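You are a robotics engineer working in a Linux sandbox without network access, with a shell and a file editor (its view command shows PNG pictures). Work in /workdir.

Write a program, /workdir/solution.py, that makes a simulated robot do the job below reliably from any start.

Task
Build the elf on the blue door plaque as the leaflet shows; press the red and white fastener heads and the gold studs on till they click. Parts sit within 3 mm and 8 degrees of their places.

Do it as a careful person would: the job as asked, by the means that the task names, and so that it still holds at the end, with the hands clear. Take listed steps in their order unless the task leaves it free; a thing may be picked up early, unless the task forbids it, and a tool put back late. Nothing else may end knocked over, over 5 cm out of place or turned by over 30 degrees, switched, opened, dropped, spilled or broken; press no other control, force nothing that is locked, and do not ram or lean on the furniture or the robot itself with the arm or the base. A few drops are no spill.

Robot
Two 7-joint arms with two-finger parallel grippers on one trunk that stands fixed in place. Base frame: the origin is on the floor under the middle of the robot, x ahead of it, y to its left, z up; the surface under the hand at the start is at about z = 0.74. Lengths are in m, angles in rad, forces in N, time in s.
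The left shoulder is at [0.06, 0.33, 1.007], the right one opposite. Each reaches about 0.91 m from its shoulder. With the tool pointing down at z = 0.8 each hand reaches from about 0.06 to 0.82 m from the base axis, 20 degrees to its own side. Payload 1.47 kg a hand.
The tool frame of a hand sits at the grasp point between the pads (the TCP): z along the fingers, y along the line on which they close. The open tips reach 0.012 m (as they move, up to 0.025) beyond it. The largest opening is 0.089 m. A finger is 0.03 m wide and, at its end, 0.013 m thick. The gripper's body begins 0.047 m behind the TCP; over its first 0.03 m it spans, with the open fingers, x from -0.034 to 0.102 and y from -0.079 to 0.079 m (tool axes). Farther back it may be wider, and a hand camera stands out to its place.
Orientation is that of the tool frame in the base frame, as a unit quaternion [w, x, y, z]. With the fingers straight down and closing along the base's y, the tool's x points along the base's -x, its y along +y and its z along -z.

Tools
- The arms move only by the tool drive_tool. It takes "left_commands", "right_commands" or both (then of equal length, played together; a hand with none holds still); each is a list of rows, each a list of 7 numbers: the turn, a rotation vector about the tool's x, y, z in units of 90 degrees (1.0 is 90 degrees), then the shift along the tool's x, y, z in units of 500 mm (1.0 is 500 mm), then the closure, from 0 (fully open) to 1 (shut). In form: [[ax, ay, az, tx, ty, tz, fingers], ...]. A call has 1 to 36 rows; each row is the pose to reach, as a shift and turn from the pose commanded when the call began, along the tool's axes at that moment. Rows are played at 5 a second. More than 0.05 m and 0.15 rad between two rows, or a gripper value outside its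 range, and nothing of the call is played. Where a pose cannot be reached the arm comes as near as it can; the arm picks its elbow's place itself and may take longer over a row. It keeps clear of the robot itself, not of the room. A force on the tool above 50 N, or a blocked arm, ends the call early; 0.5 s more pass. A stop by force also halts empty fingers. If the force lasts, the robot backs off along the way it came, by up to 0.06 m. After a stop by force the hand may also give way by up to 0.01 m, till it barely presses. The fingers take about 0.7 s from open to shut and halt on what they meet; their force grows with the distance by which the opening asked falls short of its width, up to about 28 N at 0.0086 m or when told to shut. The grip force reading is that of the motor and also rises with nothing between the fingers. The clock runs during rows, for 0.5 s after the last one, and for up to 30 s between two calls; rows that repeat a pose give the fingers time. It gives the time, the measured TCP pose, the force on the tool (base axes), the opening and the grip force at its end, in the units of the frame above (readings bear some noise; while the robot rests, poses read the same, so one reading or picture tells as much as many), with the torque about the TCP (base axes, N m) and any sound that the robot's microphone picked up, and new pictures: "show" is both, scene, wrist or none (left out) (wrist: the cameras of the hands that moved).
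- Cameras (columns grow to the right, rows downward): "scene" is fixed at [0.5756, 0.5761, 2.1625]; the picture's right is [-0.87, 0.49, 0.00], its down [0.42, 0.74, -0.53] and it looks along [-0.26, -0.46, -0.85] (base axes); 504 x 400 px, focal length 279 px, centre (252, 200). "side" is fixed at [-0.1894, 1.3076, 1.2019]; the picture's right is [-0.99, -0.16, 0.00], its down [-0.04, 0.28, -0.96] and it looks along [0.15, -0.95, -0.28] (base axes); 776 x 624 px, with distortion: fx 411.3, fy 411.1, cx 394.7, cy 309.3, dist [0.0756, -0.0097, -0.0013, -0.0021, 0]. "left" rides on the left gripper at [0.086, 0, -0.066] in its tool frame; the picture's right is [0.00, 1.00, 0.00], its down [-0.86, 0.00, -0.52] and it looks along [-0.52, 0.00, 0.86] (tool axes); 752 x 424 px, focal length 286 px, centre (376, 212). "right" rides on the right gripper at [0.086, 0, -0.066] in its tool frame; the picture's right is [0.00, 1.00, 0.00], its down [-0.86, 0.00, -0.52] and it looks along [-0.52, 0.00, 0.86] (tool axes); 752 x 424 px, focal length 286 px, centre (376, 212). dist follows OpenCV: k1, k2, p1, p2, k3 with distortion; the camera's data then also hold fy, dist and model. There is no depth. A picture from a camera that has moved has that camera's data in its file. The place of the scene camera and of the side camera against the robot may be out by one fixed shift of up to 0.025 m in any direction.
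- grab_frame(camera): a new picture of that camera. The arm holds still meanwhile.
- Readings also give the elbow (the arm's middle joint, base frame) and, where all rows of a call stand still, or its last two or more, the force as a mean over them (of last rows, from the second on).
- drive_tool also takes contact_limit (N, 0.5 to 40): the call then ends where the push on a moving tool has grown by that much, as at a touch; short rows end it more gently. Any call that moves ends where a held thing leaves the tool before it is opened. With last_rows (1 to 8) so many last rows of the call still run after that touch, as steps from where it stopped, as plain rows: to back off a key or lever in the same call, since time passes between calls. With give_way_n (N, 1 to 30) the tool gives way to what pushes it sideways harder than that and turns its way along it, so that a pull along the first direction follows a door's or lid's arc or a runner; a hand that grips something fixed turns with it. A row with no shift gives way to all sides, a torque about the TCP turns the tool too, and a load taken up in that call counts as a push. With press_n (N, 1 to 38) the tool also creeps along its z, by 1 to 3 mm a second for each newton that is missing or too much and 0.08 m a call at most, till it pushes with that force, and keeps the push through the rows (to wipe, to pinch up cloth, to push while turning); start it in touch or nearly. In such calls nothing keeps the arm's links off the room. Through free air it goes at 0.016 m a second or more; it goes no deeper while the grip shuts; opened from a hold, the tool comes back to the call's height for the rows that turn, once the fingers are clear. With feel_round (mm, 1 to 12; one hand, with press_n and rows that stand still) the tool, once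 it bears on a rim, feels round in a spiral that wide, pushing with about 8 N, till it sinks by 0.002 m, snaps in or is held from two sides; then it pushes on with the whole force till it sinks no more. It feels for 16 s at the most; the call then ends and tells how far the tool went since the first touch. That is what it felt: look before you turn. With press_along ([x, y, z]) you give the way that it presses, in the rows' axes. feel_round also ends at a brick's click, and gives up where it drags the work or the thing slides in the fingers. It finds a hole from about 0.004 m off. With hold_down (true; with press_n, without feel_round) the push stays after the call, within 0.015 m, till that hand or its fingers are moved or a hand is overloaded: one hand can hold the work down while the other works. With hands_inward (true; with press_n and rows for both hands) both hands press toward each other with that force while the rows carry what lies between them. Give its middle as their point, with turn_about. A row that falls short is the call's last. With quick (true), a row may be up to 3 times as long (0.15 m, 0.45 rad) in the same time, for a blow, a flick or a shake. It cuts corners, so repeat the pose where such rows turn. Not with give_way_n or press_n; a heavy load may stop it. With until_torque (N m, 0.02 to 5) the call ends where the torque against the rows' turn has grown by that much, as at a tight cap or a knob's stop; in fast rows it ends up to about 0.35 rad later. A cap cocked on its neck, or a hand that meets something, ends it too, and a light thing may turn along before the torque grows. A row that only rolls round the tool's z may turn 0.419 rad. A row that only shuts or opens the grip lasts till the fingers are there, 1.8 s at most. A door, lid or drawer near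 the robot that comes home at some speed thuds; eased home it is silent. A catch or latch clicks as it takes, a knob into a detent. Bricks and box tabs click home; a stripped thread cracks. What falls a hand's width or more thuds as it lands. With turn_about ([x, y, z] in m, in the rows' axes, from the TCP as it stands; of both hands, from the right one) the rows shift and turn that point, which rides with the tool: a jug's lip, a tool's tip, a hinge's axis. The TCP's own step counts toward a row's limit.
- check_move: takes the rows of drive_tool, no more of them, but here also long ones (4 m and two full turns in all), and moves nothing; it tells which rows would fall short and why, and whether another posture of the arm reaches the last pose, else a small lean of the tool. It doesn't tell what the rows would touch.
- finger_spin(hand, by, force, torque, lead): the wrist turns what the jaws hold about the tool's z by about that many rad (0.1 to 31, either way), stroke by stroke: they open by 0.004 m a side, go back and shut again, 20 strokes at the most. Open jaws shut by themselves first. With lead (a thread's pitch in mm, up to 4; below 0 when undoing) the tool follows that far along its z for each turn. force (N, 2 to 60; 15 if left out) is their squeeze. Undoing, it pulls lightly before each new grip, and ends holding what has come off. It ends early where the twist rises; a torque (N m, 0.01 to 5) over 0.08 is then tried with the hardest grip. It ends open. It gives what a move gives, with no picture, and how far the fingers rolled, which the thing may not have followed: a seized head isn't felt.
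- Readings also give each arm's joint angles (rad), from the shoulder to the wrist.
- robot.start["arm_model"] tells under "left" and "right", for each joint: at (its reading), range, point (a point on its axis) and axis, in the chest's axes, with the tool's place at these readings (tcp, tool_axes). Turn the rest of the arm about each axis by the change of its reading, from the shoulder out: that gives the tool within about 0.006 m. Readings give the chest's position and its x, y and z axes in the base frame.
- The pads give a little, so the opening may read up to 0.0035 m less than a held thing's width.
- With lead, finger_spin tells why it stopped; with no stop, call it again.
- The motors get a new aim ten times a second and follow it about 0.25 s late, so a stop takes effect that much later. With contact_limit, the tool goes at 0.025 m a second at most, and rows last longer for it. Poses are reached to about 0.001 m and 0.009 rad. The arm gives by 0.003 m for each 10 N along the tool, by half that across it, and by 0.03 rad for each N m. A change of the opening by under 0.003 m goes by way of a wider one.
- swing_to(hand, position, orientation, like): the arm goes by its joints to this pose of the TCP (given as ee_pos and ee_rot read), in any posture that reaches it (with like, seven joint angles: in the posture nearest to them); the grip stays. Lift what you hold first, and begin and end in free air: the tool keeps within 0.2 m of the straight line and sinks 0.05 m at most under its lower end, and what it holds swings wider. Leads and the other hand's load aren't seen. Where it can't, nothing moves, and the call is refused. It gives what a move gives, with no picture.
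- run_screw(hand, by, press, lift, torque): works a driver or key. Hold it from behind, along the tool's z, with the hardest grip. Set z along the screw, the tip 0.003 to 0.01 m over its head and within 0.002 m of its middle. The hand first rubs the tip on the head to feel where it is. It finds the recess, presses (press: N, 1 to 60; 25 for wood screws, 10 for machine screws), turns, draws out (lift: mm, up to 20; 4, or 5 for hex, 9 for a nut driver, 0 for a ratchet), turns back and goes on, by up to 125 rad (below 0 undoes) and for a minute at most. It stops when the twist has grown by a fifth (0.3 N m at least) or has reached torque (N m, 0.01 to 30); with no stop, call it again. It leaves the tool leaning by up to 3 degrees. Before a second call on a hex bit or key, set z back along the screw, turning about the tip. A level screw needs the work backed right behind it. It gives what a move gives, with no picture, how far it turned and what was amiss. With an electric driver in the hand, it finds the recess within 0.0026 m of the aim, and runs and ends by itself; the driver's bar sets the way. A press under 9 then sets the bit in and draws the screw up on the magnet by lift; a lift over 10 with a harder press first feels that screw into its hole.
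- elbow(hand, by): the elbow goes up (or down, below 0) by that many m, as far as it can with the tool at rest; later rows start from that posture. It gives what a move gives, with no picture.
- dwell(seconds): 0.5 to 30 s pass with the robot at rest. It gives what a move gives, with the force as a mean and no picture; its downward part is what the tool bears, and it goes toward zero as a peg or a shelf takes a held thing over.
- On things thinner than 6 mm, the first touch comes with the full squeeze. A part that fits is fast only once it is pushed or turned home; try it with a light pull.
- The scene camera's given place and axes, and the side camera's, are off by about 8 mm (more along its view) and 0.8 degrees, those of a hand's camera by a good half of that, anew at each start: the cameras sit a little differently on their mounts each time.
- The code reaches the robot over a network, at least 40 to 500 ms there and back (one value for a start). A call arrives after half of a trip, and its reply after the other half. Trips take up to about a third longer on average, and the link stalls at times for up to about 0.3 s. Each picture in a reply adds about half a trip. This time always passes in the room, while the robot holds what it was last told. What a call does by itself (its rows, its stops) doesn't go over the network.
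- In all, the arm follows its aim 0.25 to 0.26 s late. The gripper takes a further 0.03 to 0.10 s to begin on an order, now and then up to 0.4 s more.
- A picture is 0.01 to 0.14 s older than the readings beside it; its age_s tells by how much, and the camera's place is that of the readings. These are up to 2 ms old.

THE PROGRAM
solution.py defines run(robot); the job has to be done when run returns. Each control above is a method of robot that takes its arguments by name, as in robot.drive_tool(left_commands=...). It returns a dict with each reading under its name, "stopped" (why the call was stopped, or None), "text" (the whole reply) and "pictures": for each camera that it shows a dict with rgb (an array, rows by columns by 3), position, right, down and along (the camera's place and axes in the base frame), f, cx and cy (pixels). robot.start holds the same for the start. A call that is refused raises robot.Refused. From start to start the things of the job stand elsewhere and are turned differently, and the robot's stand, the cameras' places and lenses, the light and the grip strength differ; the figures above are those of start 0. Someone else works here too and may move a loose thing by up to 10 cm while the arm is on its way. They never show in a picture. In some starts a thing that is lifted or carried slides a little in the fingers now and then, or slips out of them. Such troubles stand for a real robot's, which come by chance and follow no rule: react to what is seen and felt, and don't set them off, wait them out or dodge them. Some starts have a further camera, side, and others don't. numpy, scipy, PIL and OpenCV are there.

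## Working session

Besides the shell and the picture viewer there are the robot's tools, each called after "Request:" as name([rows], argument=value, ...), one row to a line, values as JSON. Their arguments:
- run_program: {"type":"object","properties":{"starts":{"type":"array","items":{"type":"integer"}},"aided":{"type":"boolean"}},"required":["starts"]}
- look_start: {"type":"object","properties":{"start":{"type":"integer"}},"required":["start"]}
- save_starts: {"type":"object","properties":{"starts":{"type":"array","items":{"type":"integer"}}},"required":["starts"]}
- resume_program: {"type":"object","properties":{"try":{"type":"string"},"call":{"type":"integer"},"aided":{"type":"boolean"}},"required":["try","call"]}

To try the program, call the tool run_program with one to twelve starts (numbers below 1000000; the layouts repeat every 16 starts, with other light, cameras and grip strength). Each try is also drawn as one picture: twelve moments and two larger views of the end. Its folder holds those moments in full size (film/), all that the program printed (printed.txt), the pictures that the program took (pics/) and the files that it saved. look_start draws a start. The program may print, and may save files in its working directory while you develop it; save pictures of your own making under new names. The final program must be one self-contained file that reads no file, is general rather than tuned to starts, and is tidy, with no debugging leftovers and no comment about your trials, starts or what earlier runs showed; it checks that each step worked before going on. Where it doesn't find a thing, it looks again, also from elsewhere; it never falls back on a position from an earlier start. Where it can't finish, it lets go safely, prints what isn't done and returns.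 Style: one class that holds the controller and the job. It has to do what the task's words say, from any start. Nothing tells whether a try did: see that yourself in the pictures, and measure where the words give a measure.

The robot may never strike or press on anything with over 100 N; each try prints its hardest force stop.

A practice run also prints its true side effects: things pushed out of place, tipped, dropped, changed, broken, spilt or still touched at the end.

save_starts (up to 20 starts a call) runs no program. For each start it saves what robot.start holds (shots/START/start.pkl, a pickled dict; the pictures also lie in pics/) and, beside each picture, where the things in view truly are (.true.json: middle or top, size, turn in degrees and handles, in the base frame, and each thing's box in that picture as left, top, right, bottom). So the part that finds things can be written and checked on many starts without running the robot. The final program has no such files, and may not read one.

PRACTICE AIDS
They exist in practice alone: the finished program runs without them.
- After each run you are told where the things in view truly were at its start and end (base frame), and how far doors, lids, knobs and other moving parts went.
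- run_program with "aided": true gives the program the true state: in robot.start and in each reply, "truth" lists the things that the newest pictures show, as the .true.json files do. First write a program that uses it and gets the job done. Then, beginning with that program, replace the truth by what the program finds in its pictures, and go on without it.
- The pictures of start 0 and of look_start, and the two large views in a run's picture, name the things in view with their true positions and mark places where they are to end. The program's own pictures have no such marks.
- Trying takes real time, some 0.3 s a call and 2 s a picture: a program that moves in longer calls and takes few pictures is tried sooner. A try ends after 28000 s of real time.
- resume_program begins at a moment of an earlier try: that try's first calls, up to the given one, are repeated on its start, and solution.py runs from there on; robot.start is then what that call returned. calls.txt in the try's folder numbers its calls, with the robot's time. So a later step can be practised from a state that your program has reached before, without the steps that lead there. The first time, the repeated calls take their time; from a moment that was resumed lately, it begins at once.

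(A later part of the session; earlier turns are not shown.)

```bash
cd /workdir && cat src/15_caps.py src/17_table.py
```

```text
# ---------------------------------------------------------------- caps: the fastener heads and the studs

# A cap's frame is in its middle, with z toward the dome. These points span its body.
CAP_BODY = np.vstack([np.c_[circle((0, 0), radius, 24), np.full(24, height)]
                      for radius, height in ((6.9, -5.5), (6.9, 1.8), (5.9, 3.6), (3.7, 5), (1, 5.5))]) * MM
CAPS = {colour: Record(kind=colour, name=name, middle=np.zeros(2), outline=circle((0, 0), CAP_RADIUS), flat=False,
                       top=np.vstack([face(circle((0, 0), CAP_RADIUS), z * MM) for z in range(-5, 6)]),
                       bottom=CAP_BODY, grips=None)
        for colour, name in (("red", "red fastener head"), ("white", "white fastener head"), ("gold", "gold stud"))}


def edge_field(view, blur):
    """Each pixel's edge direction as a doubled angle, of length 1 where the edge stands well out of the grain."""
    smooth = cv2.GaussianBlur(np.log(view.rgb + 30), (0, 0), blur)
    gx, gy = (cv2.Sobel(smooth, cv2.CV_32F, *order) for order in ((1, 0), (0, 1)))
    power = (gx ** 2 + gy ** 2).sum(-1)
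    field = np.dstack([(gx ** 2 - gy ** 2).sum(-1), 2 * (gx * gy).sum(-1)])
    return field * (view.free / (power + 12 * np.percentile(power[::4, ::4], 35) + 1e-3))[..., None]


def across_sight(view, points):
    """Pixel steps for one metre in two directions across the line of sight to each point."""
    sight = unit(points - view.camera[:3, 3])
    first = unit(np.cross(sight, view.camera[:3, 1]))
    return [(project(view, points + MM * way) - project(view, points)) / MM for way in (first, np.cross(sight, first))]


def roundness(view, field, points):
    """How well the picture's edges follow a cap-sized ring round each point, from -1 to 1."""
    middle, (first, second) = project(view, points), across_sight(view, points)
    total = 0
    for cos, sin in heading(np.arange(20) * 18 * DEG):
        way = cos * first + sin * second
        angle = np.arctan2(way[..., 1], way[..., 0])
        total += np.max([(sample(field, middle + way * radius) * heading(2 * angle)).sum(-1)
                         for radius in (CAP_RADIUS - 0.3 * MM, CAP_RADIUS + 0.9 * MM)], 0)
    return total / 20


def cap_tones(view, point, rings=((2, 6), (3.5, 12), (5, 18))):
    """The picture's colours on rings round a point; each ring is a radius in mm and a count."""
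    first, second = across_sight(view, point)
    spots = np.vstack([circle((0, 0), radius * MM, count) for radius, count in rings])
    return sample(view.rgb, project(view, point) + spots[:, :1] * first + spots[:, 1:] * second)


def cap_colour(tones):
    red, yellow = tint(tones).T
    if np.percentile(red, 70) > max(0.11, 1.5 * np.median(yellow)):
        return "red"
    if np.percentile(yellow, 65) > 0.135 and np.median(red) > 0.03:
        return "gold"
    if np.percentile(abs(yellow), 35) < 0.045 and abs(np.median(red)) < 0.06 and np.percentile(tones, 65) > 125:
        return "white"
    return None


def spot_caps(view, middle, half, level):
    """Round things of a cap's size and colour in a stretch of the table, taken to lie at this height."""
    grid = ground_grid(middle, half, 1.5 * MM)
    points = np.float32(at_height(grid.xy, level))
    usable = (sample(view.free, project(view, points)) > 0.9) & (unit(points - view.camera[:3, 3])[..., 2] < -0.6)
    if not usable.any():
        return []
    score = np.zeros(grid.shape, np.float32)
    score[usable] = roundness(view, edge_field(view, 0.7 * MM * view.f / (view.camera[2, 3] - level)), points[usable])
    score = cv2.GaussianBlur(score, (0, 0), 0.6)
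    peaks = (score > 0.5) & (score == cv2.dilate(score, disc(6)))
    spots = [Record(place=place.astype(float), score=value, colour=cap_colour(cap_tones(view, place)), view=view)
             for place, value in zip(points[peaks], score[peaks])]
    return [spot for spot in spots if spot.colour]


def cap_edges(view, cap, reach):
    """Points on the rim of a cap's picture: outward normal, how far out the nearest edge lies along it, and weight."""
    hull = cv2.convexHull(np.float32(project(view, apply(cap, CAP_BODY))))[:, 0].astype(float)
    step = cv2.arcLength(np.float32(hull), True) / 47.9
    behind, spots, ahead = (along_outline(hull, step, shift * step) for shift in (-0.5, 0, 0.5))
    normals = unit(ahead - behind) @ np.array([[0, -1], [1, 0]])
    normals *= np.sign(((spots - spots.mean(0)) * normals).sum())
    steps = np.arange(-reach - 1, reach + 1.1, 0.25)
    line = spots[:, None] + normals[:, None] * steps[:, None]
    profile = sum(sample(view.rgb, line + side * (ahead - behind)[:, None]) for side in (-0.35, 0, 0.35)) / 3
    fall, mean = profile[:, :-6] - profile[:, 6:], (profile[:, :-6] + profile[:, 6:]) / 2
    darker = (fall * unit(mean)).sum(-1)
    hue = np.linalg.norm(fall - darker[..., None] * unit(mean), axis=-1)
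    # The edge of a cap's shadow changes no hue and is brighter outside, so it counts for little.
    slope = np.hypot(5 * hue, np.maximum(darker, -0.2 * darker)) / np.sqrt(np.linalg.norm(mean, axis=-1) + 30)
    steps = steps[3:-3]
    peak = np.argmax(slope * (1 - 0.3 * (steps / reach) ** 2), 1)
    top = slope.max(1)
    visible = sample(view.free, spots) > 0.9
    return Record(normals=normals, level=(spots * normals).sum(1) + steps[peak], offset=steps[peak], visible=visible,
                  weight=top ** 2 / (top ** 2 + 0.8 ** 2) * visible)


def fit_cap(views, guess, spread=(0.005, 0.005, 0.005, 0.02, 0.02)):
    """Refine a cap's pose on its rim. spread is how far the guess may be out, in the cap's frame."""
    # The last unknown is by how many pixels blur makes the rim swell.
    trust, state = 1 / np.r_[spread, 0.15], np.zeros(6)

    def at(values):
        return guess @ nudge(np.r_[values[:5], 0])

    def residuals(values, seen):
        body = apply(at(values), CAP_BODY)
        return np.concatenate([(project(view, body) @ edge.normals.T).max(0) + values[5] - edge.level
                               for view, edge in zip(views, seen)])

    for reach in (4, 3, 2, 1.5):
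        seen = [cap_edges(view, at(state), reach) for view in views]
        error, strength = residuals(state, seen), np.concatenate([edge.weight for edge in seen])
        slopes = np.stack([(residuals(state + step * axis, seen) - error) / step
                           for step, axis in zip((1e-4, 1e-4, 1e-4, 0.02, 0.02, 1), np.eye(6))], 1)
        change = np.zeros(6)
        for _ in range(4):
            weight = strength / (1 + ((error + slopes @ change) / (0.35 * reach)) ** 2) ** 2 / (0.6 * reach) ** 2
            normal = slopes.T @ (slopes * weight[:, None]) + np.diag(trust ** 2)
            change = -np.linalg.solve(normal, slopes.T @ (error * weight) + trust ** 2 * state)
        state += change
    seen = [cap_edges(view, at(state), 2.5) for view in views]
    hits = sum((edge.weight * np.exp(-((edge.offset - state[5]) / 0.8) ** 2)).sum() for edge in seen)
    return Record(pose=at(state), score=hits / max(sum(edge.visible.sum() for edge in seen), 24 * len(views)))


def hole_darkness(view, point):
    """How much darker than its surroundings a spot of a cap is, from 0 to 1."""
    inner, outer = (cap_tones(view, point, rings).max(1) for rings in (((0, 1), (1.1, 6)), ((4.6, 12),)))
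    return 1 - np.median(inner) / np.percentile(outer, 30)


def cap_pose(place, yaw, slope):
    """A cap whose axis leans by slope from the upright; its y stays level."""
    return pose(Rotation.from_euler("ZY", (yaw, slope)).as_matrix(), place)


def locate_cap(views, cap, relief):
    """A cap's pose from close pictures: it may stand upright, lie on its side or stand on its dome."""
    place = place_of(cap)
    spots = [max(spot_caps(view, place, 0.012, place[2]), key=lambda spot: spot.score, default=None) for view in views]
    eyes = np.array([view.camera[:3, 3] for view in views])
    if all(spots) and len(spots) > 1:
        across = [np.eye(3) - np.outer(way, way) for way in unit(np.array([spot.place for spot in spots]) - eyes)]
        place = np.linalg.solve(sum(across), sum(matrix @ eye for matrix, eye in zip(across, eyes)))
    sight = place - eyes.mean(0)

    def fit_as(yaw, slope):
        """The height of what the cap rests on is known better than the pictures tell it, so that one is preferred."""
        start = resting = cap_pose(place, yaw, slope)
        for _ in range(2):
            floor = relief.widened[2][cell_index(relief.grid, resting[:3, 3])]
            resting = moved(resting, sight * (floor - underside(cap.shape, resting)) / sight[2])
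        swivel = 0.3 if slope == np.pi / 2 else 0.002
        spread = np.sqrt((start[:3, :3].T ** 2) @ np.square((4 * MM, 4 * MM, 0.05 * MM)))
        fits = [fit_cap(views, resting, (*spread, swivel, 0.002)),
                fit_cap(views, raised(start, -2 * MM), (5 * MM, 5 * MM, 5 * MM, swivel, 0.002))]
        fits[1].score -= 0.12 if abs(fits[1].pose[2, 3] - resting[2, 3]) > 5.5 * MM else 0.3
        return best_of(fits)

    upright, inverted = fit_as(0, 0), fit_as(0, np.pi)
    socket = apply(inverted.pose, (0, 0, -CAP_HEIGHT / 2))
    inverted.score += 0.7 * np.mean([hole_darkness(view, socket) for view in views]) - 0.25
    lying = best_of(fit_as(yaw, np.pi / 2) for yaw in np.arange(0, 360, 30) * DEG)
    lying.score -= 0.1
    best = best_of((upright, inverted, lying))
    axis, slope = best.pose[:3, 2], np.round(slope_of(best.pose) / (np.pi / 2)) * np.pi / 2
    return Record(shape=cap.shape, pose=cap_pose(best.pose[:3, 3], np.arctan2(axis[1], axis[0]), slope), score=best.score)


# ---------------------------------------------------------------- what lies on the table

DRAWINGS = [make_drawing(kind, mirrored) for kind, mirrored in (
    ("head", False), ("tunic", False), ("boot", False), ("boot", True), ("hand", False), ("hand", True),
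    ("thigh", False), ("sleeve", False))]


def place_of(thing):
    return apply(thing.pose, thing.shape.middle)


def distance(first, second):
    return np.linalg.norm((place_of(first) - place_of(second))[:2])


def without_one(shapes, shape):
    number = next((number for number, other in enumerate(shapes) if other is shape), len(shapes))
    return shapes[:number] + shapes[number + 1:]


def count_of(shape, things):
    return sum(thing.shape is shape for thing in things)


def on_plaque(plaque, point):
    return (abs(apply(inv(plaque), point)[:2]) < PLAQUE_HALF).all()


def underside(shape, at):
    return apply(at, shape.bottom)[:, 2].min()


def covers(thing, point, margin=0.0):
    """Whether a point lies over or under a thing, seen from above."""
    outline = apply(thing.pose, thing.shape.outline)[:, :2] / MM
    return cv2.pointPolygonTest(np.float32(outline), tuple(map(float, point[:2] / MM)), True) > -margin / MM


def sees(view, point, steepness=0.5):
    return (sample(view.free, project(view, point)) > 0.9) & (unit(point - view.camera[:3, 3])[..., 2] < -steepness)


def fit_in_space(views, first, fit):
    """Carry a fit from one picture over to all that see the part; its depth is sought along the line of sight."""
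    others = [view for view in views if view is not first and sees(view, place_of(fit))]
    views = [first] + sorted(others, key=lambda view: np.linalg.norm(place_of(fit) - view.camera[:3, 3]))[:2]
    sight = place_of(fit) - first.camera[:3, 3]
    slid = [moved(fit.pose, sight * (z - place_of(fit)[2]) / sight[2]) for z in TABLE_Z + np.arange(4, 32, 3) * MM]
    hits = [sum(edge_offsets(view, fit.shape, part, 2).found.sum() for view in views) for part in slid]
    joint = fit_print(views, fit.shape, slid[np.argmax(hits)] if others else fit.pose)
    return joint if joint.score > 0.7 * fit.score else fit


def confirm(views, thing, relief=None):
    """A known thing as these pictures show it, or None if it isn't there."""
    views = [view for view in views if sees(view, place_of(thing))]
    if not views:
        return None
    if thing.shape.flat:
        fit = fit_print(views, thing.shape, thing.pose)
        return fit if fit.score > 0.65 and fit.visible > 0.4 else None
    fit = locate_cap(views, thing, relief)
    colours = [cap_colour(cap_tones(view, place_of(fit))) for view in views]
    return fit if fit.score > 0.28 and thing.shape.kind in colours else None


def refit(views, shape, guess, shift, lift, tip, turn):
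    """Refine a pose of which it is known how far it may be out: sideways, in height, in slope and in its turn."""
    if shape.flat:
        return fit_print(views, shape, guess, (shift, shift, lift, tip, tip, turn))
    spread = np.sqrt((guess[:3, :3].T ** 2) @ np.square((shift, shift, lift)))
    return fit_cap(views, guess, (*spread, tip, tip))


def last_check(view, thing, at):
    """A thing's pose with one more picture taken into account; None if that shows it to have moved."""
    now = refit([view], thing.shape, at, 4 * MM, 0.3 * MM, 0.01, 0.1)
    if now.score < (0.5 if thing.shape.flat else 0.25) or np.linalg.norm((now.pose - at)[:3, 3]) > 3 * MM:
        return None
    lift, tip = (2 * MM, 0.04) if thing.shape.flat else (0.05 * MM, 0.002)
    return refit(thing.views + [view], thing.shape, at, 3 * MM, lift, tip, 0.1).pose


def finger_middle(view):
    """How far beside the tool's axis the fingers have closed: the line about which their picture is symmetric."""
    step = 0.1 * MM
    across, back = np.meshgrid(np.arange(-260, 261) * step, np.arange(1, 22) * MM)
    points = np.dstack([np.full_like(back, PAD_HALF), across, tip_depth(view.opening) - back])
    shade = np.log(sample(view.rgb, project(view, apply(view.tool, points))).max(-1) + 20)
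    edges = np.tanh(8 * (shade[:, 6:] - shade[:, :-6]))
    mirrored = [-(np.roll(edges, -shift, 1) * np.roll(edges, -shift, 1)[:, ::-1]).sum() for shift in range(-20, 21)]
    return (np.argmax(mirrored) - 20) * step


def measure_load(view, load):
    """The pose of the thing in the hand, which may have slid along the pads; one picture can't tell its height."""
    expected, across = view.tool @ load.pose, view.tool[:3, 1]
    if not load.shape.flat:
        expected = moved(expected, (finger_middle(view) - load.pose[1, 3]) * across)
        # Only a cap's front and back stand out between the pads.
        left, right = (project(view, expected[:3, 3] + side * 5.6 * MM * across)[0] for side in (-1, 1))
        view.free = np.zeros_like(view.free)
        view.free[:, int(left):int(right) + 2] = 1
    fits = []
    for slide in np.array((0, -2, 2, -4, 4, -6, 6, -8, 8)) * MM:
        guess = moved(expected, slide * unit(view.tool[:3, 0] * (1, 1, 0)))
        fits.append(refit([view], load.shape, guess, 4 * MM, 0.1 * MM, 0.06, 0.2) if load.shape.flat
                    else fit_cap([view], guess, np.array((1.5, 0.05, 0.05, 5, 10)) * MM))
        fits[-1].score -= abs(slide) / 0.08
    best = best_of(fits)
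    return best.pose if best.score > (0.45 if load.shape.flat else 0.3) else expected


def sits(views, drawing, seat):
    """Whether a flat part lies on its seat, level and all the way down."""
    fit = refit(views, drawing, seat, 4 * MM, 4 * MM, 0.1, 0.1)
    errors = apply(fit.pose, drawing.holes) - apply(seat, drawing.holes)
    return fit.score > 0.55 and np.linalg.norm(errors, axis=1).max() < 2.5 * MM and slope_of(fit.pose) < 5 * DEG


def paint_spots(view):
    """Where the picture shows patches of the parts' red or green: place and area of each."""
    colour = tint(view.rgb)[..., 0]
    spots = []
    for mask in (colour > 0.2, colour < -0.07):
        mask = cv2.morphologyEx(np.uint8(mask & (view.free > 0)), cv2.MORPH_OPEN, disc(1))
        _, _, boxes, middles = cv2.connectedComponentsWithStats(mask)
        places = on_level(view, middles[1:], PLAQUE_Z)
        depths = apply(inv(view.camera), places)[:, 2]
        areas = boxes[1:, 4] * (depths / view.f) ** 2 * depths / (view.camera[2, 3] - PLAQUE_Z)
        spots += [(place, area) for place, area in zip(places, areas) if 260 * MM ** 2 < area < 0.012]
    return spots


def find_parts(views, wanted, middle, half, known):
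    """Flat parts in a stretch of the table, other than the known ones. wanted lists a drawing for each."""
    spots = [(np.linalg.norm(place - view.camera[:3, 3]), place, area, view) for view in views
             for place, area in paint_spots(view) if (abs(place - middle)[:2] < half).all() and sees(view, place)]
    fits = []
    for _, place, area, view in sorted(spots, key=lambda spot: spot[0]):
        taken = known + [fit for fit in fits if fit.score > 0.85]
        if any(covers(thing, place, 4 * MM) for thing in taken):
            continue
        left = [drawing for drawing in DRAWINGS if sum(shape is drawing for shape in wanted)
                > sum(fit.shape is drawing and fit.score > 0.85 for fit in fits) and area < 1.3 * drawing.area]
        matches = [match_print(view, drawing, place, drawing.reach * 0.75, PLAQUE_Z, taken) for drawing in left]
        tries = [fit_print([view], match.shape, match.pose) for match in matches if match.misfit < 0.17]
        tries = [fit for fit in tries if fit.score > 0.55 and fit.visible > 0.6]
        if tries:
            best = best_of(tries)
            fits.append(Record(shape=best.shape, pose=fit_in_space(views, view, best).pose, score=best.score))
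    found = []
    for fit in sorted(fits, key=lambda fit: -fit.score):
        spare = sum(shape is fit.shape for shape in wanted) > sum(other.shape is fit.shape for other in found)
        if spare and fit.score > 0.6 and not any(covers(other, place_of(fit)) for other in found):
            found.append(fit)
    return found


def find_caps(views, middle, half, parts, seated, plaque, leaflet):
    """Loose caps in a stretch of the table, the surest first; they are taken to stand upright."""
    def on_any(things, spot):
        pixel = project(spot.view, spot.place)
        return any(covers(thing, on_level(spot.view, pixel, place_of(thing)[2] + height), margin)
                   for thing in things for height, margin in ((0, 2 * MM), (8 * MM, -8 * MM)))

    fittings, spots = cKDTree(apply(plaque, FITTINGS)), []
    for spot in chain(*(spot_caps(view, middle, half, BOARD_Z + 3 * MM) for view in views)):
        sight = np.array([on_level(spot.view, project(spot.view, spot.place), PLAQUE_Z + z * MM) for z in (5, 11, 17)])
        if on_plaque(plaque, sight[0]):
            spot.place = sight[0]
        # Prints and pegs can look round too, so a cap among them has to show more clearly.
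        if on_any(seated, spot) or fittings.query(sight)[0].min() < 6 * MM:
            spot.place, spot.score = sight[1], spot.score - 0.27
        known = on_any(parts + [thing for thing in seated if not thing.shape.flat], spot)
        if spot.score > 0.5 and not known and leaflet_height(leaflet, spot.place) == TABLE_Z:
            spots.append(spot)
    groups = []
    for spot in sorted(spots, key=lambda spot: -spot.score):
        near = [group for group in groups if np.linalg.norm(group[0].place - spot.place) < 11 * MM]
        if near:
            near[0].append(spot)
        else:
            groups.append([spot])
    return [Record(shape=CAPS[group[0].colour], pose=pose(None, np.mean([spot.place for spot in group], 0)),
                   score=group[0].score) for group in groups]


def mosaic(views, grid, z):
    """The median of the pictures on a level grid; NaN where none looks down on it."""
    layers = []
    for view in views:
        rgb, seen = from_above(view, grid, z)
        seen &= np.linalg.norm(grid.xy - view.camera[:2, 3], axis=-1) < 1.3 * (view.camera[2, 3] - z)
        layers.append(np.where(seen[..., None], rgb, np.nan))
    layers = np.sort(layers, 0)
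    count = (~np.isnan(layers)).sum(0, keepdims=True)
    return np.take_along_axis(layers, count // 2, 0)[0]


def find_boards(views, plaque):
    """The corners of the wooden boards beside the plaque."""
    boards = []
    for side in (-1, 1):
        grid = ground_grid(plaque[:3, 3] + (0, side * 0.31, 0), (0.24, 0.2), 1.5 * MM)
        yellow = np.nan_to_num(tint(mosaic(views, grid, BOARD_Z))[..., 1])
        wood = np.median(yellow[yellow > 0.05]) if (yellow > 0.05).any() else 1.0
        mask = cv2.morphologyEx(np.uint8(abs(yellow - wood) < 0.42 * wood), cv2.MORPH_OPEN, disc(3))
        points = grid.xy[mask > 0]
        # Each side lies where the count of wooden cells falls off most sharply.
        best = (0,)
        for yaw in np.arange(-20, 20, 0.25) * DEG:
            axes = flat_pose(0, 0, 0, yaw)[:2, :2]
            sharpness, limits = 0, []
            for along in ((points - grid.xy.mean((0, 1))) @ axes).T:
                counts = np.histogram(along, 400, (-0.3, 0.3))[0]
                rise = np.convolve(counts, (1, 1, 1, -1, -1, -1), "same")
                first = rise[:180].argmax()
                last = first + 150 + rise[first + 150:first + 240].argmin()
                sharpness += rise[first] - rise[last]
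                limits.append(np.array([first, last]) * 1.5 * MM - 0.3)
            if sharpness > best[0]:
                best = (sharpness, np.array([(limits[0][i], limits[1][j]) for i, j in ((0, 0), (0, 1), (1, 1), (1, 0))])
                        @ axes.T + grid.xy.mean((0, 1)))
        boards += [trim_board(views, corners, wood) for corners in best[1:]]
    return boards


def trim_board(views, corners, wood):
    """Move each side of a board to where the pictures that look down steeply show the wood to end."""
    steps, corners = np.arange(-10, 10.1, 0.25) * MM, corners.copy()
    for first, second in ((0, 1), (1, 2), (2, 3), (3, 0)):
        out = unit(corners[first] - corners[first - 1])
        spots, offsets = np.linspace(corners[first], corners[second], 30)[1:-1], []
        for view in views:
            level = TABLE_Z if (view.camera[:2, 3] - spots[0]) @ out > 0 else BOARD_Z
            pixels = project(view, at_height(spots[:, None] + steps[:, None] * out, level))
            yellow = tint(sample(view.rgb, pixels))[..., 1] / wood
            clean = (abs(yellow[:, :12].mean(1) - 1) < 0.4) & (yellow[:, -12:].mean(1) < 0.4)
            clean &= sees(view, at_height(spots, level), 0.7)
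            offsets += list(steps[4:-4][(yellow[:, :-8] - yellow[:, 8:]).argmax(1)][clean])
        if len(offsets) > 5:
            corners[[first, second]] += np.median(offsets) * out
    return corners


def find_leaflet(views, plaque):
    """The middle of the leaflet's foot, the first long straight edge behind the plaque; its x points backward."""
    grid = ground_grid(plaque[:3, 3] + (0.26, 0, 0), (0.13, 0.45), 1.5 * MM)
    shade = cv2.GaussianBlur(np.log(mosaic(views, grid, TABLE_Z).mean(-1) + 30), (0, 0), 0.8, sigmaY=3)
    slope = np.clip(np.nan_to_num(abs(np.gradient(shade, axis=1))), 0, 0.03)
    feet = [flat_pose(plaque[0, 3] + ahead, plaque[1, 3], TABLE_Z, yaw)
            for ahead in np.arange(0.2, 0.33, 1.5 * MM) for yaw in np.arange(-10, 10.1, 0.5) * DEG]
    line = np.c_[np.zeros(60), np.linspace(-0.145, 0.145, 60)]
    strength = np.percentile(sample(slope, cells(grid, [apply(foot, line) for foot in feet])), 25, axis=1)
    first = np.argmax(strength >= 0.6 * strength.max())
    foot = feet[first + strength[first:first + 160].argmax()]
    across = np.arange(-0.44, 0.44, 5 * MM)
    edge = np.max([sample(slope, cells(grid, apply(foot, np.c_[np.full(len(across), ahead * MM), across])))
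                   for ahead in (-1.5, 0, 1.5)], 0)
    return foot @ pose(None, (0, across[np.convolve(edge, np.ones(int(2 * LEAFLET_HALF / (5 * MM))), "same").argmax()], 0))


def leaflet_height(leaflet, points):
    """How high the leaflet stands at these places, with a margin round it."""
    behind, across = np.moveaxis(apply(inv(leaflet), points)[..., :2], -1, 0)
    under = (behind > -4 * MM) & (abs(across) < LEAFLET_HALF + 0.015)
    return TABLE_Z + under * np.clip(0.02 + behind / np.tan(LEAFLET_LEAN), 0, 0.35)


def find_foam(views, grid, things):
    """Which cells of a grid show the boards' dark foam pads, and which cells show at all."""
    shown, dark = np.zeros(grid.shape, bool), np.ones(grid.shape, bool)
    for view in views:
        rgb, seen = from_above(view, grid, FOAM_Z)
        hidden = np.zeros(grid.shape, np.uint8)
        for thing in things:
            if sees(view, place_of(thing), 0.3):
                outline = on_level(view, project(view, apply(thing.pose, thing.shape.outline)), FOAM_Z)
                fill(hidden, cells(grid, outline), 1)
        seen &= np.linalg.norm(grid.xy - view.camera[:2, 3], axis=-1) < view.camera[2, 3] - FOAM_Z
        seen &= cv2.dilate(hidden, disc(2)) == 0
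        shown |= seen
        dark &= ~seen | ((rgb.max(-1) < 110) & (abs(tint(rgb)).max(-1) < 0.07))
    return cv2.morphologyEx(np.uint8(dark & shown), cv2.MORPH_OPEN, disc(3)) > 0, shown
```

```bash
cd /workdir && ls runs/015_start63; wc runs/015_*/log.txt; grep -v "^\[[0-9|]*\]  plaque\|  drive \[" runs/015_start63/log.txt | cut -c1-170 | head -150
```

```text
calls.txt
film
film.png
log.txt
pics
printed.txt
shots.pkl
solution.py
state.pkl
  181  2513 13242 runs/015_start48/log.txt
  193  2540 13452 runs/015_start50/log.txt
  246  3395 18005 runs/015_start51/log.txt
  187  2375 12648 runs/015_start52/log.txt
  199  2682 14729 runs/015_start53/log.txt
  323  4262 23568 runs/015_start63/log.txt
 1329 17767 95644 total
[0|3] SWING left [ 1.6 -0.5 -1.2  2.1 -0.5  1.3 -2.5] [ 0.6 -0.2 -0.4  2.2 -0.1  1.1 -2.9] [475.6 242.6 987.7]
[0|6] SWING right [ 0.7 -0.1 -0.2  2.1 -0.   1.2 -2.6] [ 0.7 -0.1 -0.2  2.1 -0.   1.2 -2.6] [ 445.6 -124.7  995.6]
[17|85] SWING right [-1.3 -0.8  1.7  2.   0.5  0.7  0.6] [ 1.1  0.2 -0.6  2.  -0.5  0.7  1.3] [577.4 -88.4 932.3]
[18|87] survey [724.6 115.9 754.    0.    0.   91.8] sle1.00 thi1.00 sle1.00 hea0.99 thi0.97 boo0.97 han0.97 tun0.96 han0.95 boo0.94 red0.94 red0.92 red0.92 whi0.92 gol0.
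[20|120] inspect sleeve 0.95 [727.  362.9 759.7] slope 1
[20|120] PLAN sleeve left 0.9 w 27.9 ov 4.4 [-131.2   14.9   -0.9] -> right sleeve [82.1 15.  -0. ] lift 0.5
[21|124]  last 0.93 [-0.1 -0.5  0.1] [ 0.  -0.1  0.2]
[21|136]  held w 28.6 [-0.1  0.   0.8]
[22|142]  load 0.81 [-2.  -0.  -0.6] [ 2.7 -2.4 -0.4]
[23|149]  load 0.76 [ 1.4 -0.2  0.5] [-0.8  1.2  0.1]
[24|157]  load 0.81 [-0.5  0.1 -0.1] [ 0.6 -0.1  0.2]
[25|164]  load 0.78 [-0.2 -0.1 -0. ] [ 1.1 -0.5 -0.2]
[26|171]  load 0.75 [-0.3  0.2 -0.1] [ 0.8 -0.7  0. ]
[28|187] inspect thigh 1.00 [586.3 483.2 756.2] slope 9
[28|187] PLAN thigh left 1.6 w 34.3 ov 4.4 [-101.    38.1    5.2] -> right thigh [-152.   30.    0.] lift 0.5
[29|193]  last 0.99 [-0.1  0.2  0.1] [-0.   0.1 -0.2]
[29|201] >>> Trouble: the fingers have no proper hold of the thigh.
[31|208] round [586.3 483.3 756. ] sle1.00 hea0.99 boo0.97 han0.97 tun0.96 han0.95 boo0.94 red0.94 red0.92 red0.92 whi0.92 gol0.89 whi0.88 whi0.88 red0.88 whi0.78 gol0.76
[33|215] inspect thigh 1.00 [653.3 409.5 751.2] slope 0
[33|215] PLAN thigh left 1.2 w 34.1 ov 4.4 [-93.7  30.   -0.2] -> right thigh [-152.   30.    0.] lift 0.5
[34|220]  last 0.99 [-0.   0.2  0. ] [-0.   0.  -0.1]
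[34|231]  held w 33.9 [-0.3  0.   0.9]
[35|234]  load 0.81 [-0.3 -0.7 -0.2] [ 0.9 -1.3  3.9]
[37|249] inspect thigh 1.00 [664.5 486.4 756.5] slope 11
[37|249] PLAN thigh left 3.6 w 34.2 ov 4.4 [-32.2   6.9   7. ] -> left thigh [155.5  15.    0. ] lift 0.5
[38|255]  last 0.96 [ 0.5 -0.5  0.1] [ 0. -0.  0.]
[38|266]  held w 33.9 [-0.1  0.   0.9]
[39|273]  load 0.60 [-1.6 -1.3 -0.4] [-0.3  2.3 -3.2]
[41|292] inspect sleeve 1.00 [ 633.2 -325.1  748.6] slope 13
[41|292] PLAN sleeve right 4.2 w 60.6 ov 4.4 [111.1   2.8  -4.6] -> rest [589.6  10.9 759.8] 0 [-60.  15.   0.] 
[42|298]  last 0.99 [0.4 0.1 0.2] [0.1 0.  0.1]
[42|309]  held w 60.8 [0.1 0.  0.8]
[44|329] inspect sleeve 1.00 [590.7   9.4 758.8] slope 0
[44|329] PLAN sleeve left 1.1 w 27.9 ov 4.4 [-139.7   14.8   -0.1] -> left sleeve [121.4  15.    0. ] lift 0.5
[45|338]  last 1.00 [-0.1  0.4  0.1] [-0.  0. -0.]
[45|349]  held w 28.3 [-0.2  0.   0.8]
[46|353]  load 0.51 [-1.1 -0.8 -0.3] [ 0.9 -1.7  0.4]
[47|361]  load 0.49 [ 0.7 -0.1  0.2] [ 0.4  0.5 -0. ]
[49|376]  sits thigh True 0.88 [-0.3 -0.4  1.1  0.8 -0.2 -0. ]
[49|376]  sits thigh True 0.89 [-0.1 -0.1  0.8 -0.3 -0.2  0.6]
[49|376]  sits sleeve True 0.90 [0.1 0.4 0.2 0.8 0.2 0.8]
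[49|376]  sits sleeve True 0.88 [-0.8 -0.3  0.1 -1.8 -0.2  0.2]
[51|388] inspect tunic 0.91 [ 789.8 -109.1  759.8] slope 0
[51|388] PLAN tunic right 10.1 w 18.0 ov 7.0 [175.9  15.3  -0. ] -> rest [ 679.5 -110.1  760.8] 0 [120.  15.   0.] 
[52|394]  last 0.83 [0.3 0.  0.1] [ 0.  -0.  -0.1]
[52|405]  held w 16.8 [-0.3  0.  -0.1]
[54|421] inspect tunic 0.89 [ 681.3 -106.9  760.3] slope 0
[54|421] PLAN tunic left 1.9 w 14.0 ov 7.0 [-150.    45.2    0.1] -> tunic [91.8 45.  -0. ] lift 0.5
[55|430]  last 0.72 [ 0.1 -0.2  0.1] [-0. -0.  0.]
[55|441]  held w 14.5 [-0.2  0.  -0.5]
[56|446]  load 0.58 [-1.  -1.7 -1. ] [-0.4  1.6  1.1]
[58|460]  sits tunic True 0.88 [-0.3  0.6 -0.7 -0.4  0.2 -0.1]
[60|469] inspect boot (mirrored) 0.81 [620.8 329.8 755.3] slope 10
[60|469] PLAN boot (mirrored) left 1.8 w 35.9 ov 4.4 [88.4 19.8  0.9] -> left boot [171.8  30.    0. ] lift 0.5
[61|474]  last 0.86 [0.3 0.  0.1] [0.1 0.  0.1]
[61|485]  held w 36.9 [ 0.2  0.  -0.4]
[62|488]  load 0.47 [ 1.6 -2.   0.9] [ 1.9 -0.6  0.6]
[64|504] inspect hand 0.81 [ 535.3 -218.9  749.7] slope 13
[64|504] PLAN hand left 3.1 w 27.6 ov 3.0 [ 86.5  13.4 -13.1] -> right hand [-138.2   15.     0. ] lift 0.5
[65|507]  last 0.89 [-0.   0.2 -0.2] [ 0.   0.1 -0.2]
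[65|518]  held w 28.0 [-0.3  0.   0.1]
[66|524]  load 0.76 [ 2.  -1.8  0.6] [-1.7 -0.6  2.2]
[67|532]  load 0.71 [1.2 0.  0.3] [-1.7 -0.5  0. ]
[69|547] inspect hand (mirrored) 0.89 [678.7 623.9 748.8] slope 6
[69|547] PLAN hand (mirrored) left 2.1 w 46.2 ov 4.4 [137.5  18.1   5.6] -> left hand [-178.2   15.     0. ] lift 0.5
[70|552]  last 0.87 [ 0.  -0.5 -0.1] [-0.1 -0.1 -0.4]
[70|563]  held w 45.2 [-0.1  0.   0.6]
[71|567]  load 0.85 [-1.5 -1.8 -0.4] [-1.8 -0.3  3.8]
[73|586] inspect boot 0.91 [ 845.7 -334.2  749. ] slope 6
[73|586] PLAN boot right 6.6 w 40.0 ov 4.4 [-150.7   33.7   -6.1] -> rest [607.3 200.6 759.8] 0 [-80.  30.   0.] 
[74|595]  last 0.97 [ 0.1  0.1 -0. ] [ 0.  0. -0.]
[74|606]  held w 40.5 [ 0.8  0.  -0.3]
[76|623] inspect boot 0.96 [606.6 188.9 759.3] slope 1
[76|623] PLAN boot left 1.8 w 35.9 ov 4.4 [69.9 29.2 -0.4] -> right boot [-168.2   30.     0. ] lift 0.5
[77|635]  last 0.91 [0.  0.1 0.1] [0.  0.  0.1]
[77|646]  held w 36.9 [-0.3  0.   0.7]
[78|651]  load 0.60 [ 1.4 -1.3  0.7] [-0.5 -0.6  0.2]
[80|664]  sits boot True 0.88 [-0.4  0.2 -0.5  0.7 -1.1  0.1]
[80|664]  sits boot (mirrored) True 0.91 [-0.3 -0.1 -0.4  0.7  1.2 -0.4]
[80|664]  sits hand True 0.89 [-0.2  0.7 -1.6 -0.7 -0.4 -0.7]
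[80|664]  sits hand (mirrored) False 0.87 [-0.1  0.4  2.9  9.  -2.2  1.2]
[82|670]  sits hand (mirrored) False 0.85 [-0.   0.4  2.6  9.1 -2.2  1.1]
[82|670] >>> The left hand doesn't sit as it should.
[84|676] round [605.3 190.4 759.7] hea0.99 red0.88 whi0.51 gol0.64 red0.91 red0.92 whi0.85 gol0.83 whi0.80 red0.90 whi0.66 whi0.67
[86|682] round [614.6 115.9 754. ] hea0.99 red0.88 whi0.51 gol0.64 red0.91 red0.92 whi0.85 gol0.83 whi0.80 red0.90 whi0.66 whi0.67
[88|688] round [614.6 325.9 754. ] hea0.99 red0.88 whi0.51 gol0.64 red0.91 red0.92 whi0.85 gol0.83 whi0.80 red0.90 whi0.66 whi0.67
[90|695] round [834.6 115.9 754. ] hea0.99 red0.88 whi0.51 gol0.64 red0.91 red0.92 whi0.85 gol0.83 whi0.80 red0.90 whi0.66 whi0.67
[92|701] round [834.6 325.9 754. ] hea0.99 red0.88 whi0.51 gol0.64 red0.91 red0.92 whi0.85 gol0.83 whi0.80 red0.90 whi0.66 whi0.67
[94|712] round [614.6 -94.1 754. ] hea0.99 red0.88 whi0.80 red0.90 whi0.66 whi0.67 red0.94 red0.92 whi0.89 whi0.87 gol0.86 gol0.83
[96|721] round [614.6 535.9 754. ] hea0.99 red0.88 whi0.80 red0.90 whi0.66 whi0.67 red0.94 red0.92 whi0.89 whi0.87 gol0.86 gol0.83
[98|732] round [834.6 -94.1 754. ] hea0.99 red0.88 whi0.80 red0.90 whi0.66 red0.92 whi0.89 gol0.86 gol0.83 red0.88 whi0.85 whi0.78
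[100|742] round [834.6 535.9 754. ] red0.88 whi0.80 red0.90 whi0.66 red0.92 whi0.89 gol0.86 gol0.83 red0.88 whi0.85 whi0.78 hea0.96 whi0.51
[102|752] round [ 614.6 -304.1  754. ] whi0.66 whi0.89 gol0.86 whi0.85 hea0.96 whi0.51 red0.94 red0.93 red0.92 whi0.90 gol0.87 whi0.76 red0.59
[104|758] round [ 834.6 -304.1  754. ] whi0.89 gol0.86 whi0.85 hea0.96 whi0.51 red0.94 red0.92 gol0.87 whi0.76 red0.93 red0.90 whi0.84
[104|758] >>> Trouble: no hand (mirrored) is to be seen.
[106|768] round [605.3 190.4 759.7] whi0.89 gol0.86 whi0.85 hea0.96 whi0.51 red0.94 red0.92 gol0.87 whi0.76 red0.93 red0.90 whi0.84
[108|774] round [605.3 190.4 759.7] whi0.89 gol0.86 whi0.85 hea0.96 whi0.51 red0.94 red0.92 gol0.87 whi0.76 red0.93 red0.90 whi0.84
[110|779] round [614.6 115.9 754. ] whi0.89 gol0.86 whi0.85 hea0.96 whi0.51 red0.94 red0.92 gol0.87 whi0.76 red0.93 red0.90 whi0.84 han0.81
[112|792] inspect hand (mirrored) 0.81 [740.8  34.1 764.5] slope 10
[112|792] PLAN hand (mirrored) right 1.7 w 29.9 ov 4.4 [163.7  35.    1.8] -> left hand [161.8  45.    0. ] lift 0.5
[113|796]  last 0.84 [ 0.3  0.3 -0.1] [0.1 0.1 0.2]
[113|807]  held w 29.7 [-0.1  0.  -0.2]
[114|808]  load 0.58 [ 0.  -0.3  0. ] [-1.3  0.5 -0. ]
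[116|828]  sits boot True 0.87 [-0.4  0.3 -0.6  0.9 -0.9  0.1]
[116|828]  sits boot (mirrored) True 0.88 [-0.3  0.  -0.6  0.9  1.3 -0.4]
[116|828]  sits hand True 0.89 [-0.2  0.7 -1.6 -0.4 -0.5 -0.7]
[116|828]  sits hand (mirrored) True 0.89 [ 0.3  1.2 -0.8 -0.3  0.7  0.5]
[118|842]  cap red 0.86 [ 512.9 -173.4  745.5] 0 ['red', 'red']
[118|842] PLAN red fastener head left 0.6 w 14.0 ov 5.5 [1.3 0.  0. ] -> right shoulder [91.8  0.   0. ] 
[119|849]  last 0.85 [ 0.6 -0.2 -0.1] [ 0.1 -0.1  0. ]
[119|860]  held w 13.9 [0.2 0.  0.3]
[120|864]  load 0.62 [-1.3 -0.6 -0. ] [ 0. -0. -0.]
[120|867] >>> Trouble: the red fastener head slipped out of the fingers.
[122|874] round [697.  145.4 754. ] whi0.89 gol0.86 whi0.85 hea0.96 whi0.51 red0.94 whi0.76 red0.93 red0.90 whi0.84 gol0.89 red0.79
[124|886]  cap red 0.59 [659.4 180.6 760.9] 90 ['red', 'red']
[124|886] PLAN red fastener head left 9.4 w 14.0 ov 7.0 [ 91.5 -10.    0. ] -> rest [649.6  55.9 761.4] 90 [ 90. -10.   0.] 
[125|900]  last 0.69 [0.1 0.3 0.1] [-0.  0.  0.]
[125|911]  held w 14.0 [-0.7  0.   0.8]
[127|926]  cap red 0.62 [650.   55.5 760.9] 90 ['red', 'red']
[127|926] PLAN red fastener head right 6.0 w 14.0 ov 2.5 [-87.3  60.    0. ] -> rest [589.6  10.9 763.6] 15 [120. -15.   0.] 
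[127|952] SWING right [ 2.6 -1.6 -1.7  1.5 -0.7  0.7 -1.1] [-0.3  0.9  0.8  1.5  0.6  0.7 -1.8] [650.5  39.  899.9]
[128|954]  last 0.66 [ 0.1  0.  -0. ] [-0.  0.  0.]
[128|965]  held w 13.4 [-0.5  0.   0.6]
[130|985]  cap red 0.83 [591.3   9.9 759.5] 0 ['red', 'red']
[130|985] PLAN red fastener head left 0.0 w 14.0 ov 5.5 [44.1  0.   0. ] -> right shoulder [91.8  0.   0. ] 
[131|998]  last 0.71 [0.7 0.4 0. ] [0.1 0.  0. ]
[131|1009]  held w 14.1 [ 0.3  0.  -0.2]
[132|1011]  load 0.60 [-0.4 -0.2 -0. ] [ 0. -0.  0.]
[132|1039] SWING left [ 1.5  0.4 -2.   2.1  0.4  1.2 -0.3] [-0.4 -0.1 -0.   2.1  0.   1.1  0. ] [459.  499.2 979.7]
[134|1046]  cap red 0.80 [ 748.7 -347.6  745.5] 0 ['red', 'red']
[134|1046] PLAN red fastener head right 1.1 w 14.0 ov 4.0 [-112.3   30.     0. ] -> left shoulder [-103.2   30.     0. ] 
[135|1052]  last 0.73 [-0.1 -0.2 -0. ] [ 0. -0.  0.]
[135|1063]  held w 13.9 [-0.2  0.   0.1]
[136|1067]  load 0.69 [0.3 1.5 0.2] [-0.  0. -0.]
[137|1095] SWING right [ 1.7  0.8 -1.5  2.4  0.7  0.8  1.1] [-0.  -0.1  0.3  2.4 -0.4  0.9  1.9] [ 461.3 -287.8  900.9]
[138|1097]  cap white 0.69 [ 520.5 -321.3  745.5] 180 ['white', 'white']
[138|1097] PLAN white fastener head right 11.0 w 14.0 ov 5.0 [ 81.8 -10.    0. ] -> rest [589.6  10.9 761.6] 105 [-60.  65.   0.] 
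[139|1112]  last 0.50 [-0.2  0.5  0. ] [-0.  0.  0.]
[139|1123]  held w 14.1 [-0.2  0.  -0.3]
[141|1146]  cap white 0.50 [590.8   7.3 760.9] 90 ['white', 'white']
[141|1146] PLAN white fastener head right 6.2 w 14.0 ov 7.0 [-73.8 -10.    0. ] -> rest [649.6  55.9 763.6] 15 [-90.  65.   0.] 
[142|1159]  last 0.56 [-0.  -0.7  0.1] [-0.  -0.1  0. ]
[142|1170]  held w 14.4 [0.2 0.  0. ]
[144|1187]  cap white 0.69 [650.   54.1 759.5] 0 ['white', 'white']
[144|1187] PLAN white fastener head left 0.0 w 14.0 ov 5.5 [45.5  0.   0. ] -> right elbow [-178.2    0.     0. ] 
[145|1200]  last 0.58 [0.3 0.2 0. ] [0.1 0.1 0. ]
[145|1212]  held w 13.6 [-0.2  0.   0.2]
[146|1218]  load 0.48 [-0.7 -1.1 -0. ] [ 0. -0.  0.]
[147|1226]  load 0.50 [ 0.3 -0.2 -0. ] [ 0. -0. -0.]
[149|1245]  cap gold 0.79 [ 503.8 -234.3  745.5] 0 ['gold', 'gold']
```

```bash
cd /workdir && sed -n '/^\[20|120\] PLAN/,/^\[28|/p' runs/015_start63/log.txt | cut -c1-170; echo ...; sed -n '/^\[69|547\] PLAN/,/^\[73|/p' runs/015_start63/log.txt | cut -c1-170; echo ...; sed -n '/^\[119|860/,/^\[122|/p' runs/015_start63/log.txt | cut -c1-170; echo ...; grep -v "^\[[0-9|]*\]  plaque\|  drive \[\| last \| held \|round" runs/015_start63/log.txt | cut -c1-150 | sed -n '/^\[149|/,$p' | head -60
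```

```text
[20|120] PLAN sleeve left 0.9 w 27.9 ov 4.4 [-131.2   14.9   -0.9] -> right sleeve [82.1 15.  -0. ] lift 0.5
[21|124]  last 0.93 [-0.1 -0.5  0.1] [ 0.  -0.1  0.2]
[21|136]  held w 28.6 [-0.1  0.   0.8]
[22|142]  load 0.81 [-2.  -0.  -0.6] [ 2.7 -2.4 -0.4]
[22|142]  plaque [-0.1 -0.   0.3  0. ]
[22|146]   drive [2, 6] err [-0.3 -0.  14.5] w 28.6 stopped in row 5 (left hand): the force on the tool changed by as much as was asked; the commanded pose now lies on th
[23|149]  load 0.76 [ 1.4 -0.2  0.5] [-0.8  1.2  0.1]
[23|149]  plaque [-0.2 -0.1  0.   0. ]
[23|154]   drive [2, 6] err [-0.  -0.7 17.1] w 28.6 stopped in row 4 (left hand): the force on the tool changed by as much as was asked; the commanded pose now lies on th
[24|157]  load 0.81 [-0.5  0.1 -0.1] [ 0.6 -0.1  0.2]
[24|157]  plaque [-0.1 -0.1  0.2 -0. ]
[24|161]   drive [2, 6] err [ 0.   0.2 17.4] w 28.6 stopped in row 5 (left hand): the force on the tool changed by as much as was asked; the commanded pose now lies on th
[25|164]  load 0.78 [-0.2 -0.1 -0. ] [ 1.1 -0.5 -0.2]
[25|164]  plaque [-0.1 -0.2  0.1  0. ]
[25|168]   drive [2, 6] err [ 0.3 -0.5 17.5] w 28.6 stopped in row 5 (left hand): the force on the tool changed by as much as was asked; the commanded pose now lies on th
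[26|171]  load 0.75 [-0.3  0.2 -0.1] [ 0.8 -0.7  0. ]
[26|171]  plaque [-0.2 -0.   0.1  0. ]
[26|177]   drive [2, 6] err [ 0.2 -0.1  1.4] w 28.6  
[28|187] inspect thigh 1.00 [586.3 483.2 756.2] slope 9
...
[69|547] PLAN hand (mirrored) left 2.1 w 46.2 ov 4.4 [137.5  18.1   5.6] -> left hand [-178.2   15.     0. ] lift 0.5
[70|552]  last 0.87 [ 0.  -0.5 -0.1] [-0.1 -0.1 -0.4]
[70|563]  held w 45.2 [-0.1  0.   0.6]
[71|567]  load 0.85 [-1.5 -1.8 -0.4] [-1.8 -0.3  3.8]
[71|567]  plaque [ 0.1  0.3 -0.  -0. ]
[71|573]   drive [2, 6] err [-1.   0.6  1.1] w 45.2  
[73|586] inspect boot 0.91 [ 845.7 -334.2  749. ] slope 6
...
[119|860]  held w 13.9 [0.2 0.  0.3]
[120|864]  load 0.62 [-1.3 -0.6 -0. ] [ 0. -0. -0.]
[120|864]  plaque [ 0.2 -0.2  0.   0. ]
[120|867] >>> Trouble: the red fastener head slipped out of the fingers.
[122|874] round [697.  145.4 754. ] whi0.89 gol0.86 whi0.85 hea0.96 whi0.51 red0.94 whi0.76 red0.93 red0.90 whi0.84 gol0.89 red0.79
...
[149|1245]  cap gold 0.79 [ 503.8 -234.3  745.5] 0 ['gold', 'gold']
[149|1245] PLAN gold stud left 2.2 w 14.0 ov 4.0 [66.9 60.  -0. ] -> right ankle [136.8  60.   -0. ] 
[151|1266]  load 0.59 [ 0.7 -0.3  1.1] [ 0.  -0.1 -0. ]
[153|1294]  cap white 0.42 [ 887.4 -118.6  745.5] 0 ['white', 'white']
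[153|1294] PLAN white fastener head right 3.6 w 14.0 ov 4.0 [170.2  50.    0. ] -> left elbow [151.8  50.    0. ] 
[155|1312]  load 0.62 [0.4 0.2 0.5] [-0.  0.  0.]
[157|1335]  cap white 0.53 [ 640.2 -155.3  751.5] 0 ['white', 'white']
[157|1335] PLAN white fastener head left 1.6 w 14.0 ov 4.0 [111.1  20.    0. ] -> right knee [166.8  20.    0. ] 
[159|1354]  load 0.56 [ 1.6 -1.3  0.6] [0. 0. 0.]
[161|1370]  cap red 0.92 [ 625.3 -264.   751.5] 0 ['red', 'red']
[161|1370] PLAN red fastener head left 2.5 w 14.0 ov 3.5 [104.1  40.    0. ] -> left hip [106.8  40.    0. ] 
[163|1389]  load 0.48 [-0.  -0.8 -0. ] [ 0. -0. -0.]
[165|1409]  cap red 0.80 [ 695.3 -193.1  751.5] 0 ['red', 'red']
[165|1409] PLAN red fastener head left 2.2 w 14.0 ov 4.0 [106.1  50.   -0. ] -> right hip [-133.2   50.     0. ] 
[167|1436]  load 0.51 [ 0.8 -0.9  1. ] [ 0.  0. -0.]
[167|1455] SWING left [ 1.7  0.2 -2.1  2.1  0.2  1.1 -0.2] [-0.3 -0.1 -0.1  2.1 -0.   1.1  0. ] [460.  499.9 979.9]
[169|1462]  cap white 0.65 [ 715.9 -234.   751.5] 0 ['white', 'white']
[169|1462] PLAN white fastener head right 3.9 w 14.0 ov 4.0 [154.6  60.    0. ] -> left knee [-178.2   60.     0. ] 
[171|1482]  load 0.55 [0.1 0.6 0.2] [-0. -0. -0.]
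[173|1496]  cap gold 0.81 [559.3 -50.3 751.5] 0 ['gold', 'gold']
[173|1496] PLAN gold stud left 2.9 w 14.0 ov 4.0 [84.2 50.   0. ] -> left ankle [136.8  50.    0. ] 
[175|1521]  load 0.79 [ 0.5 -1.   0.5] [ 0. -0.  0.]
[177|1538] inspect head 0.94 [897.  533.2 753.2] slope 8
[177|1538] PLAN head left inf w 12.0 ov 9.0 [ 17.1 -12.1   1.7] -> head [ 91.8 -20.   -0. ] lift 0.5
[177|1538] >>> Trouble: there is no way to take the head to its seat.
[181|1550] inspect head 0.95 [897.2 533.1 752.7] slope 8
[181|1550] PLAN head left inf w 12.0 ov 9.0 [ 17.2 -12.2   1.4] -> head [ 91.8 -20.   -0. ] lift 0.5
[181|1550] >>> Trouble: there is no way to take the head to its seat.
[185|1563] inspect head 0.95 [897.2 533.2 753. ] slope 8
[185|1563] PLAN head left inf w 12.0 ov 9.0 [ 17.2 -12.1   1.4] -> head [ 91.8 -20.   -0. ] lift 0.5
[185|1563] >>> Trouble: there is no way to take the head to its seat.
[189|1574] inspect head 0.96 [897.2 533.3 752.9] slope 8
[189|1574] PLAN head left inf w 12.0 ov 9.0 [ 17.1 -12.1   1.7] -> head [ 91.8 -20.   -0. ] lift 0.5
[189|1574] >>> Trouble: there is no way to take the head to its seat.
[213|1653] >>> Trouble: no head is to be seen.
[213|1662] SWING right [ 1.8  0.2 -2.2  2.1  0.2  1.1 -0.1] [-0.4 -0.1 -0.   2.1  0.   1.1 -0. ] [ 459.6 -501.2  981.1]
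[217|1675] inspect head 0.96 [897.2 533.3 752.9] slope 8
[217|1675] PLAN head left inf w 12.0 ov 9.0 [ 17.1 -12.2   1.5] -> head [ 91.8 -20.   -0. ] lift 0.5
[217|1675] >>> Trouble: there is no way to take the head to its seat.
[221|1687] inspect head 0.96 [897.2 533.1 752.8] slope 8
[221|1687] PLAN head left inf w 12.0 ov 9.0 [ 17.1 -12.3   1.5] -> head [ 91.8 -20.   -0. ] lift 0.5
[221|1687] >>> Trouble: there is no way to take the head to its seat.
[225|1699] inspect head 0.94 [897.4 533.2 753.3] slope 8
[225|1699] PLAN head left inf w 12.0 ov 9.0 [ 17.1 -12.    1.5] -> head [ 91.8 -20.   -0. ] lift 0.5
[225|1699] >>> Trouble: there is no way to take the head to its seat.
[229|1711] inspect head 0.94 [897.2 533.3 753.1] slope 8
[229|1711] PLAN head left inf w 12.0 ov 9.0 [ 17.1 -12.    1.5] -> head [ 91.8 -20.   -0. ] lift 0.5
[229|1711] >>> Trouble: there is no way to take the head to its seat.
[253|1786] >>> Trouble: no head is to be seen.
[257|1801] inspect head 0.95 [897.2 533.3 753.1] slope 8
[257|1801] PLAN head left inf w 12.0 ov 9.0 [ 17.1 -12.2   1.6] -> head [ 91.8 -20.   -0. ] lift 0.5
[257|1801] >>> Trouble: there is no way to take the head to its seat.
[261|1813] inspect head 0.94 [897.2 533.1 753. ] slope 8
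[261|1813] PLAN head left inf w 12.0 ov 9.0 [ 17.1 -12.2   1.5] -> head [ 91.8 -20.   -0. ] lift 0.5
[261|1813] >>> Trouble: there is no way to take the head to its seat.
[265|1824] inspect head 0.95 [897.1 533.2 752.9] slope 8
[265|1824] PLAN head left inf w 12.0 ov 9.0 [ 17.1 -12.3   1.5] -> head [ 91.8 -20.   -0. ] lift 0.5
[265|1824] >>> Trouble: there is no way to take the head to its seat.
[269|1836] inspect head 0.95 [897.3 533.2 752.9] slope 8
[269|1836] PLAN head left inf w 12.0 ov 9.0 [ 17.1 -12.4   1.5] -> head [ 91.8 -20.   -0. ] lift 0.5
```

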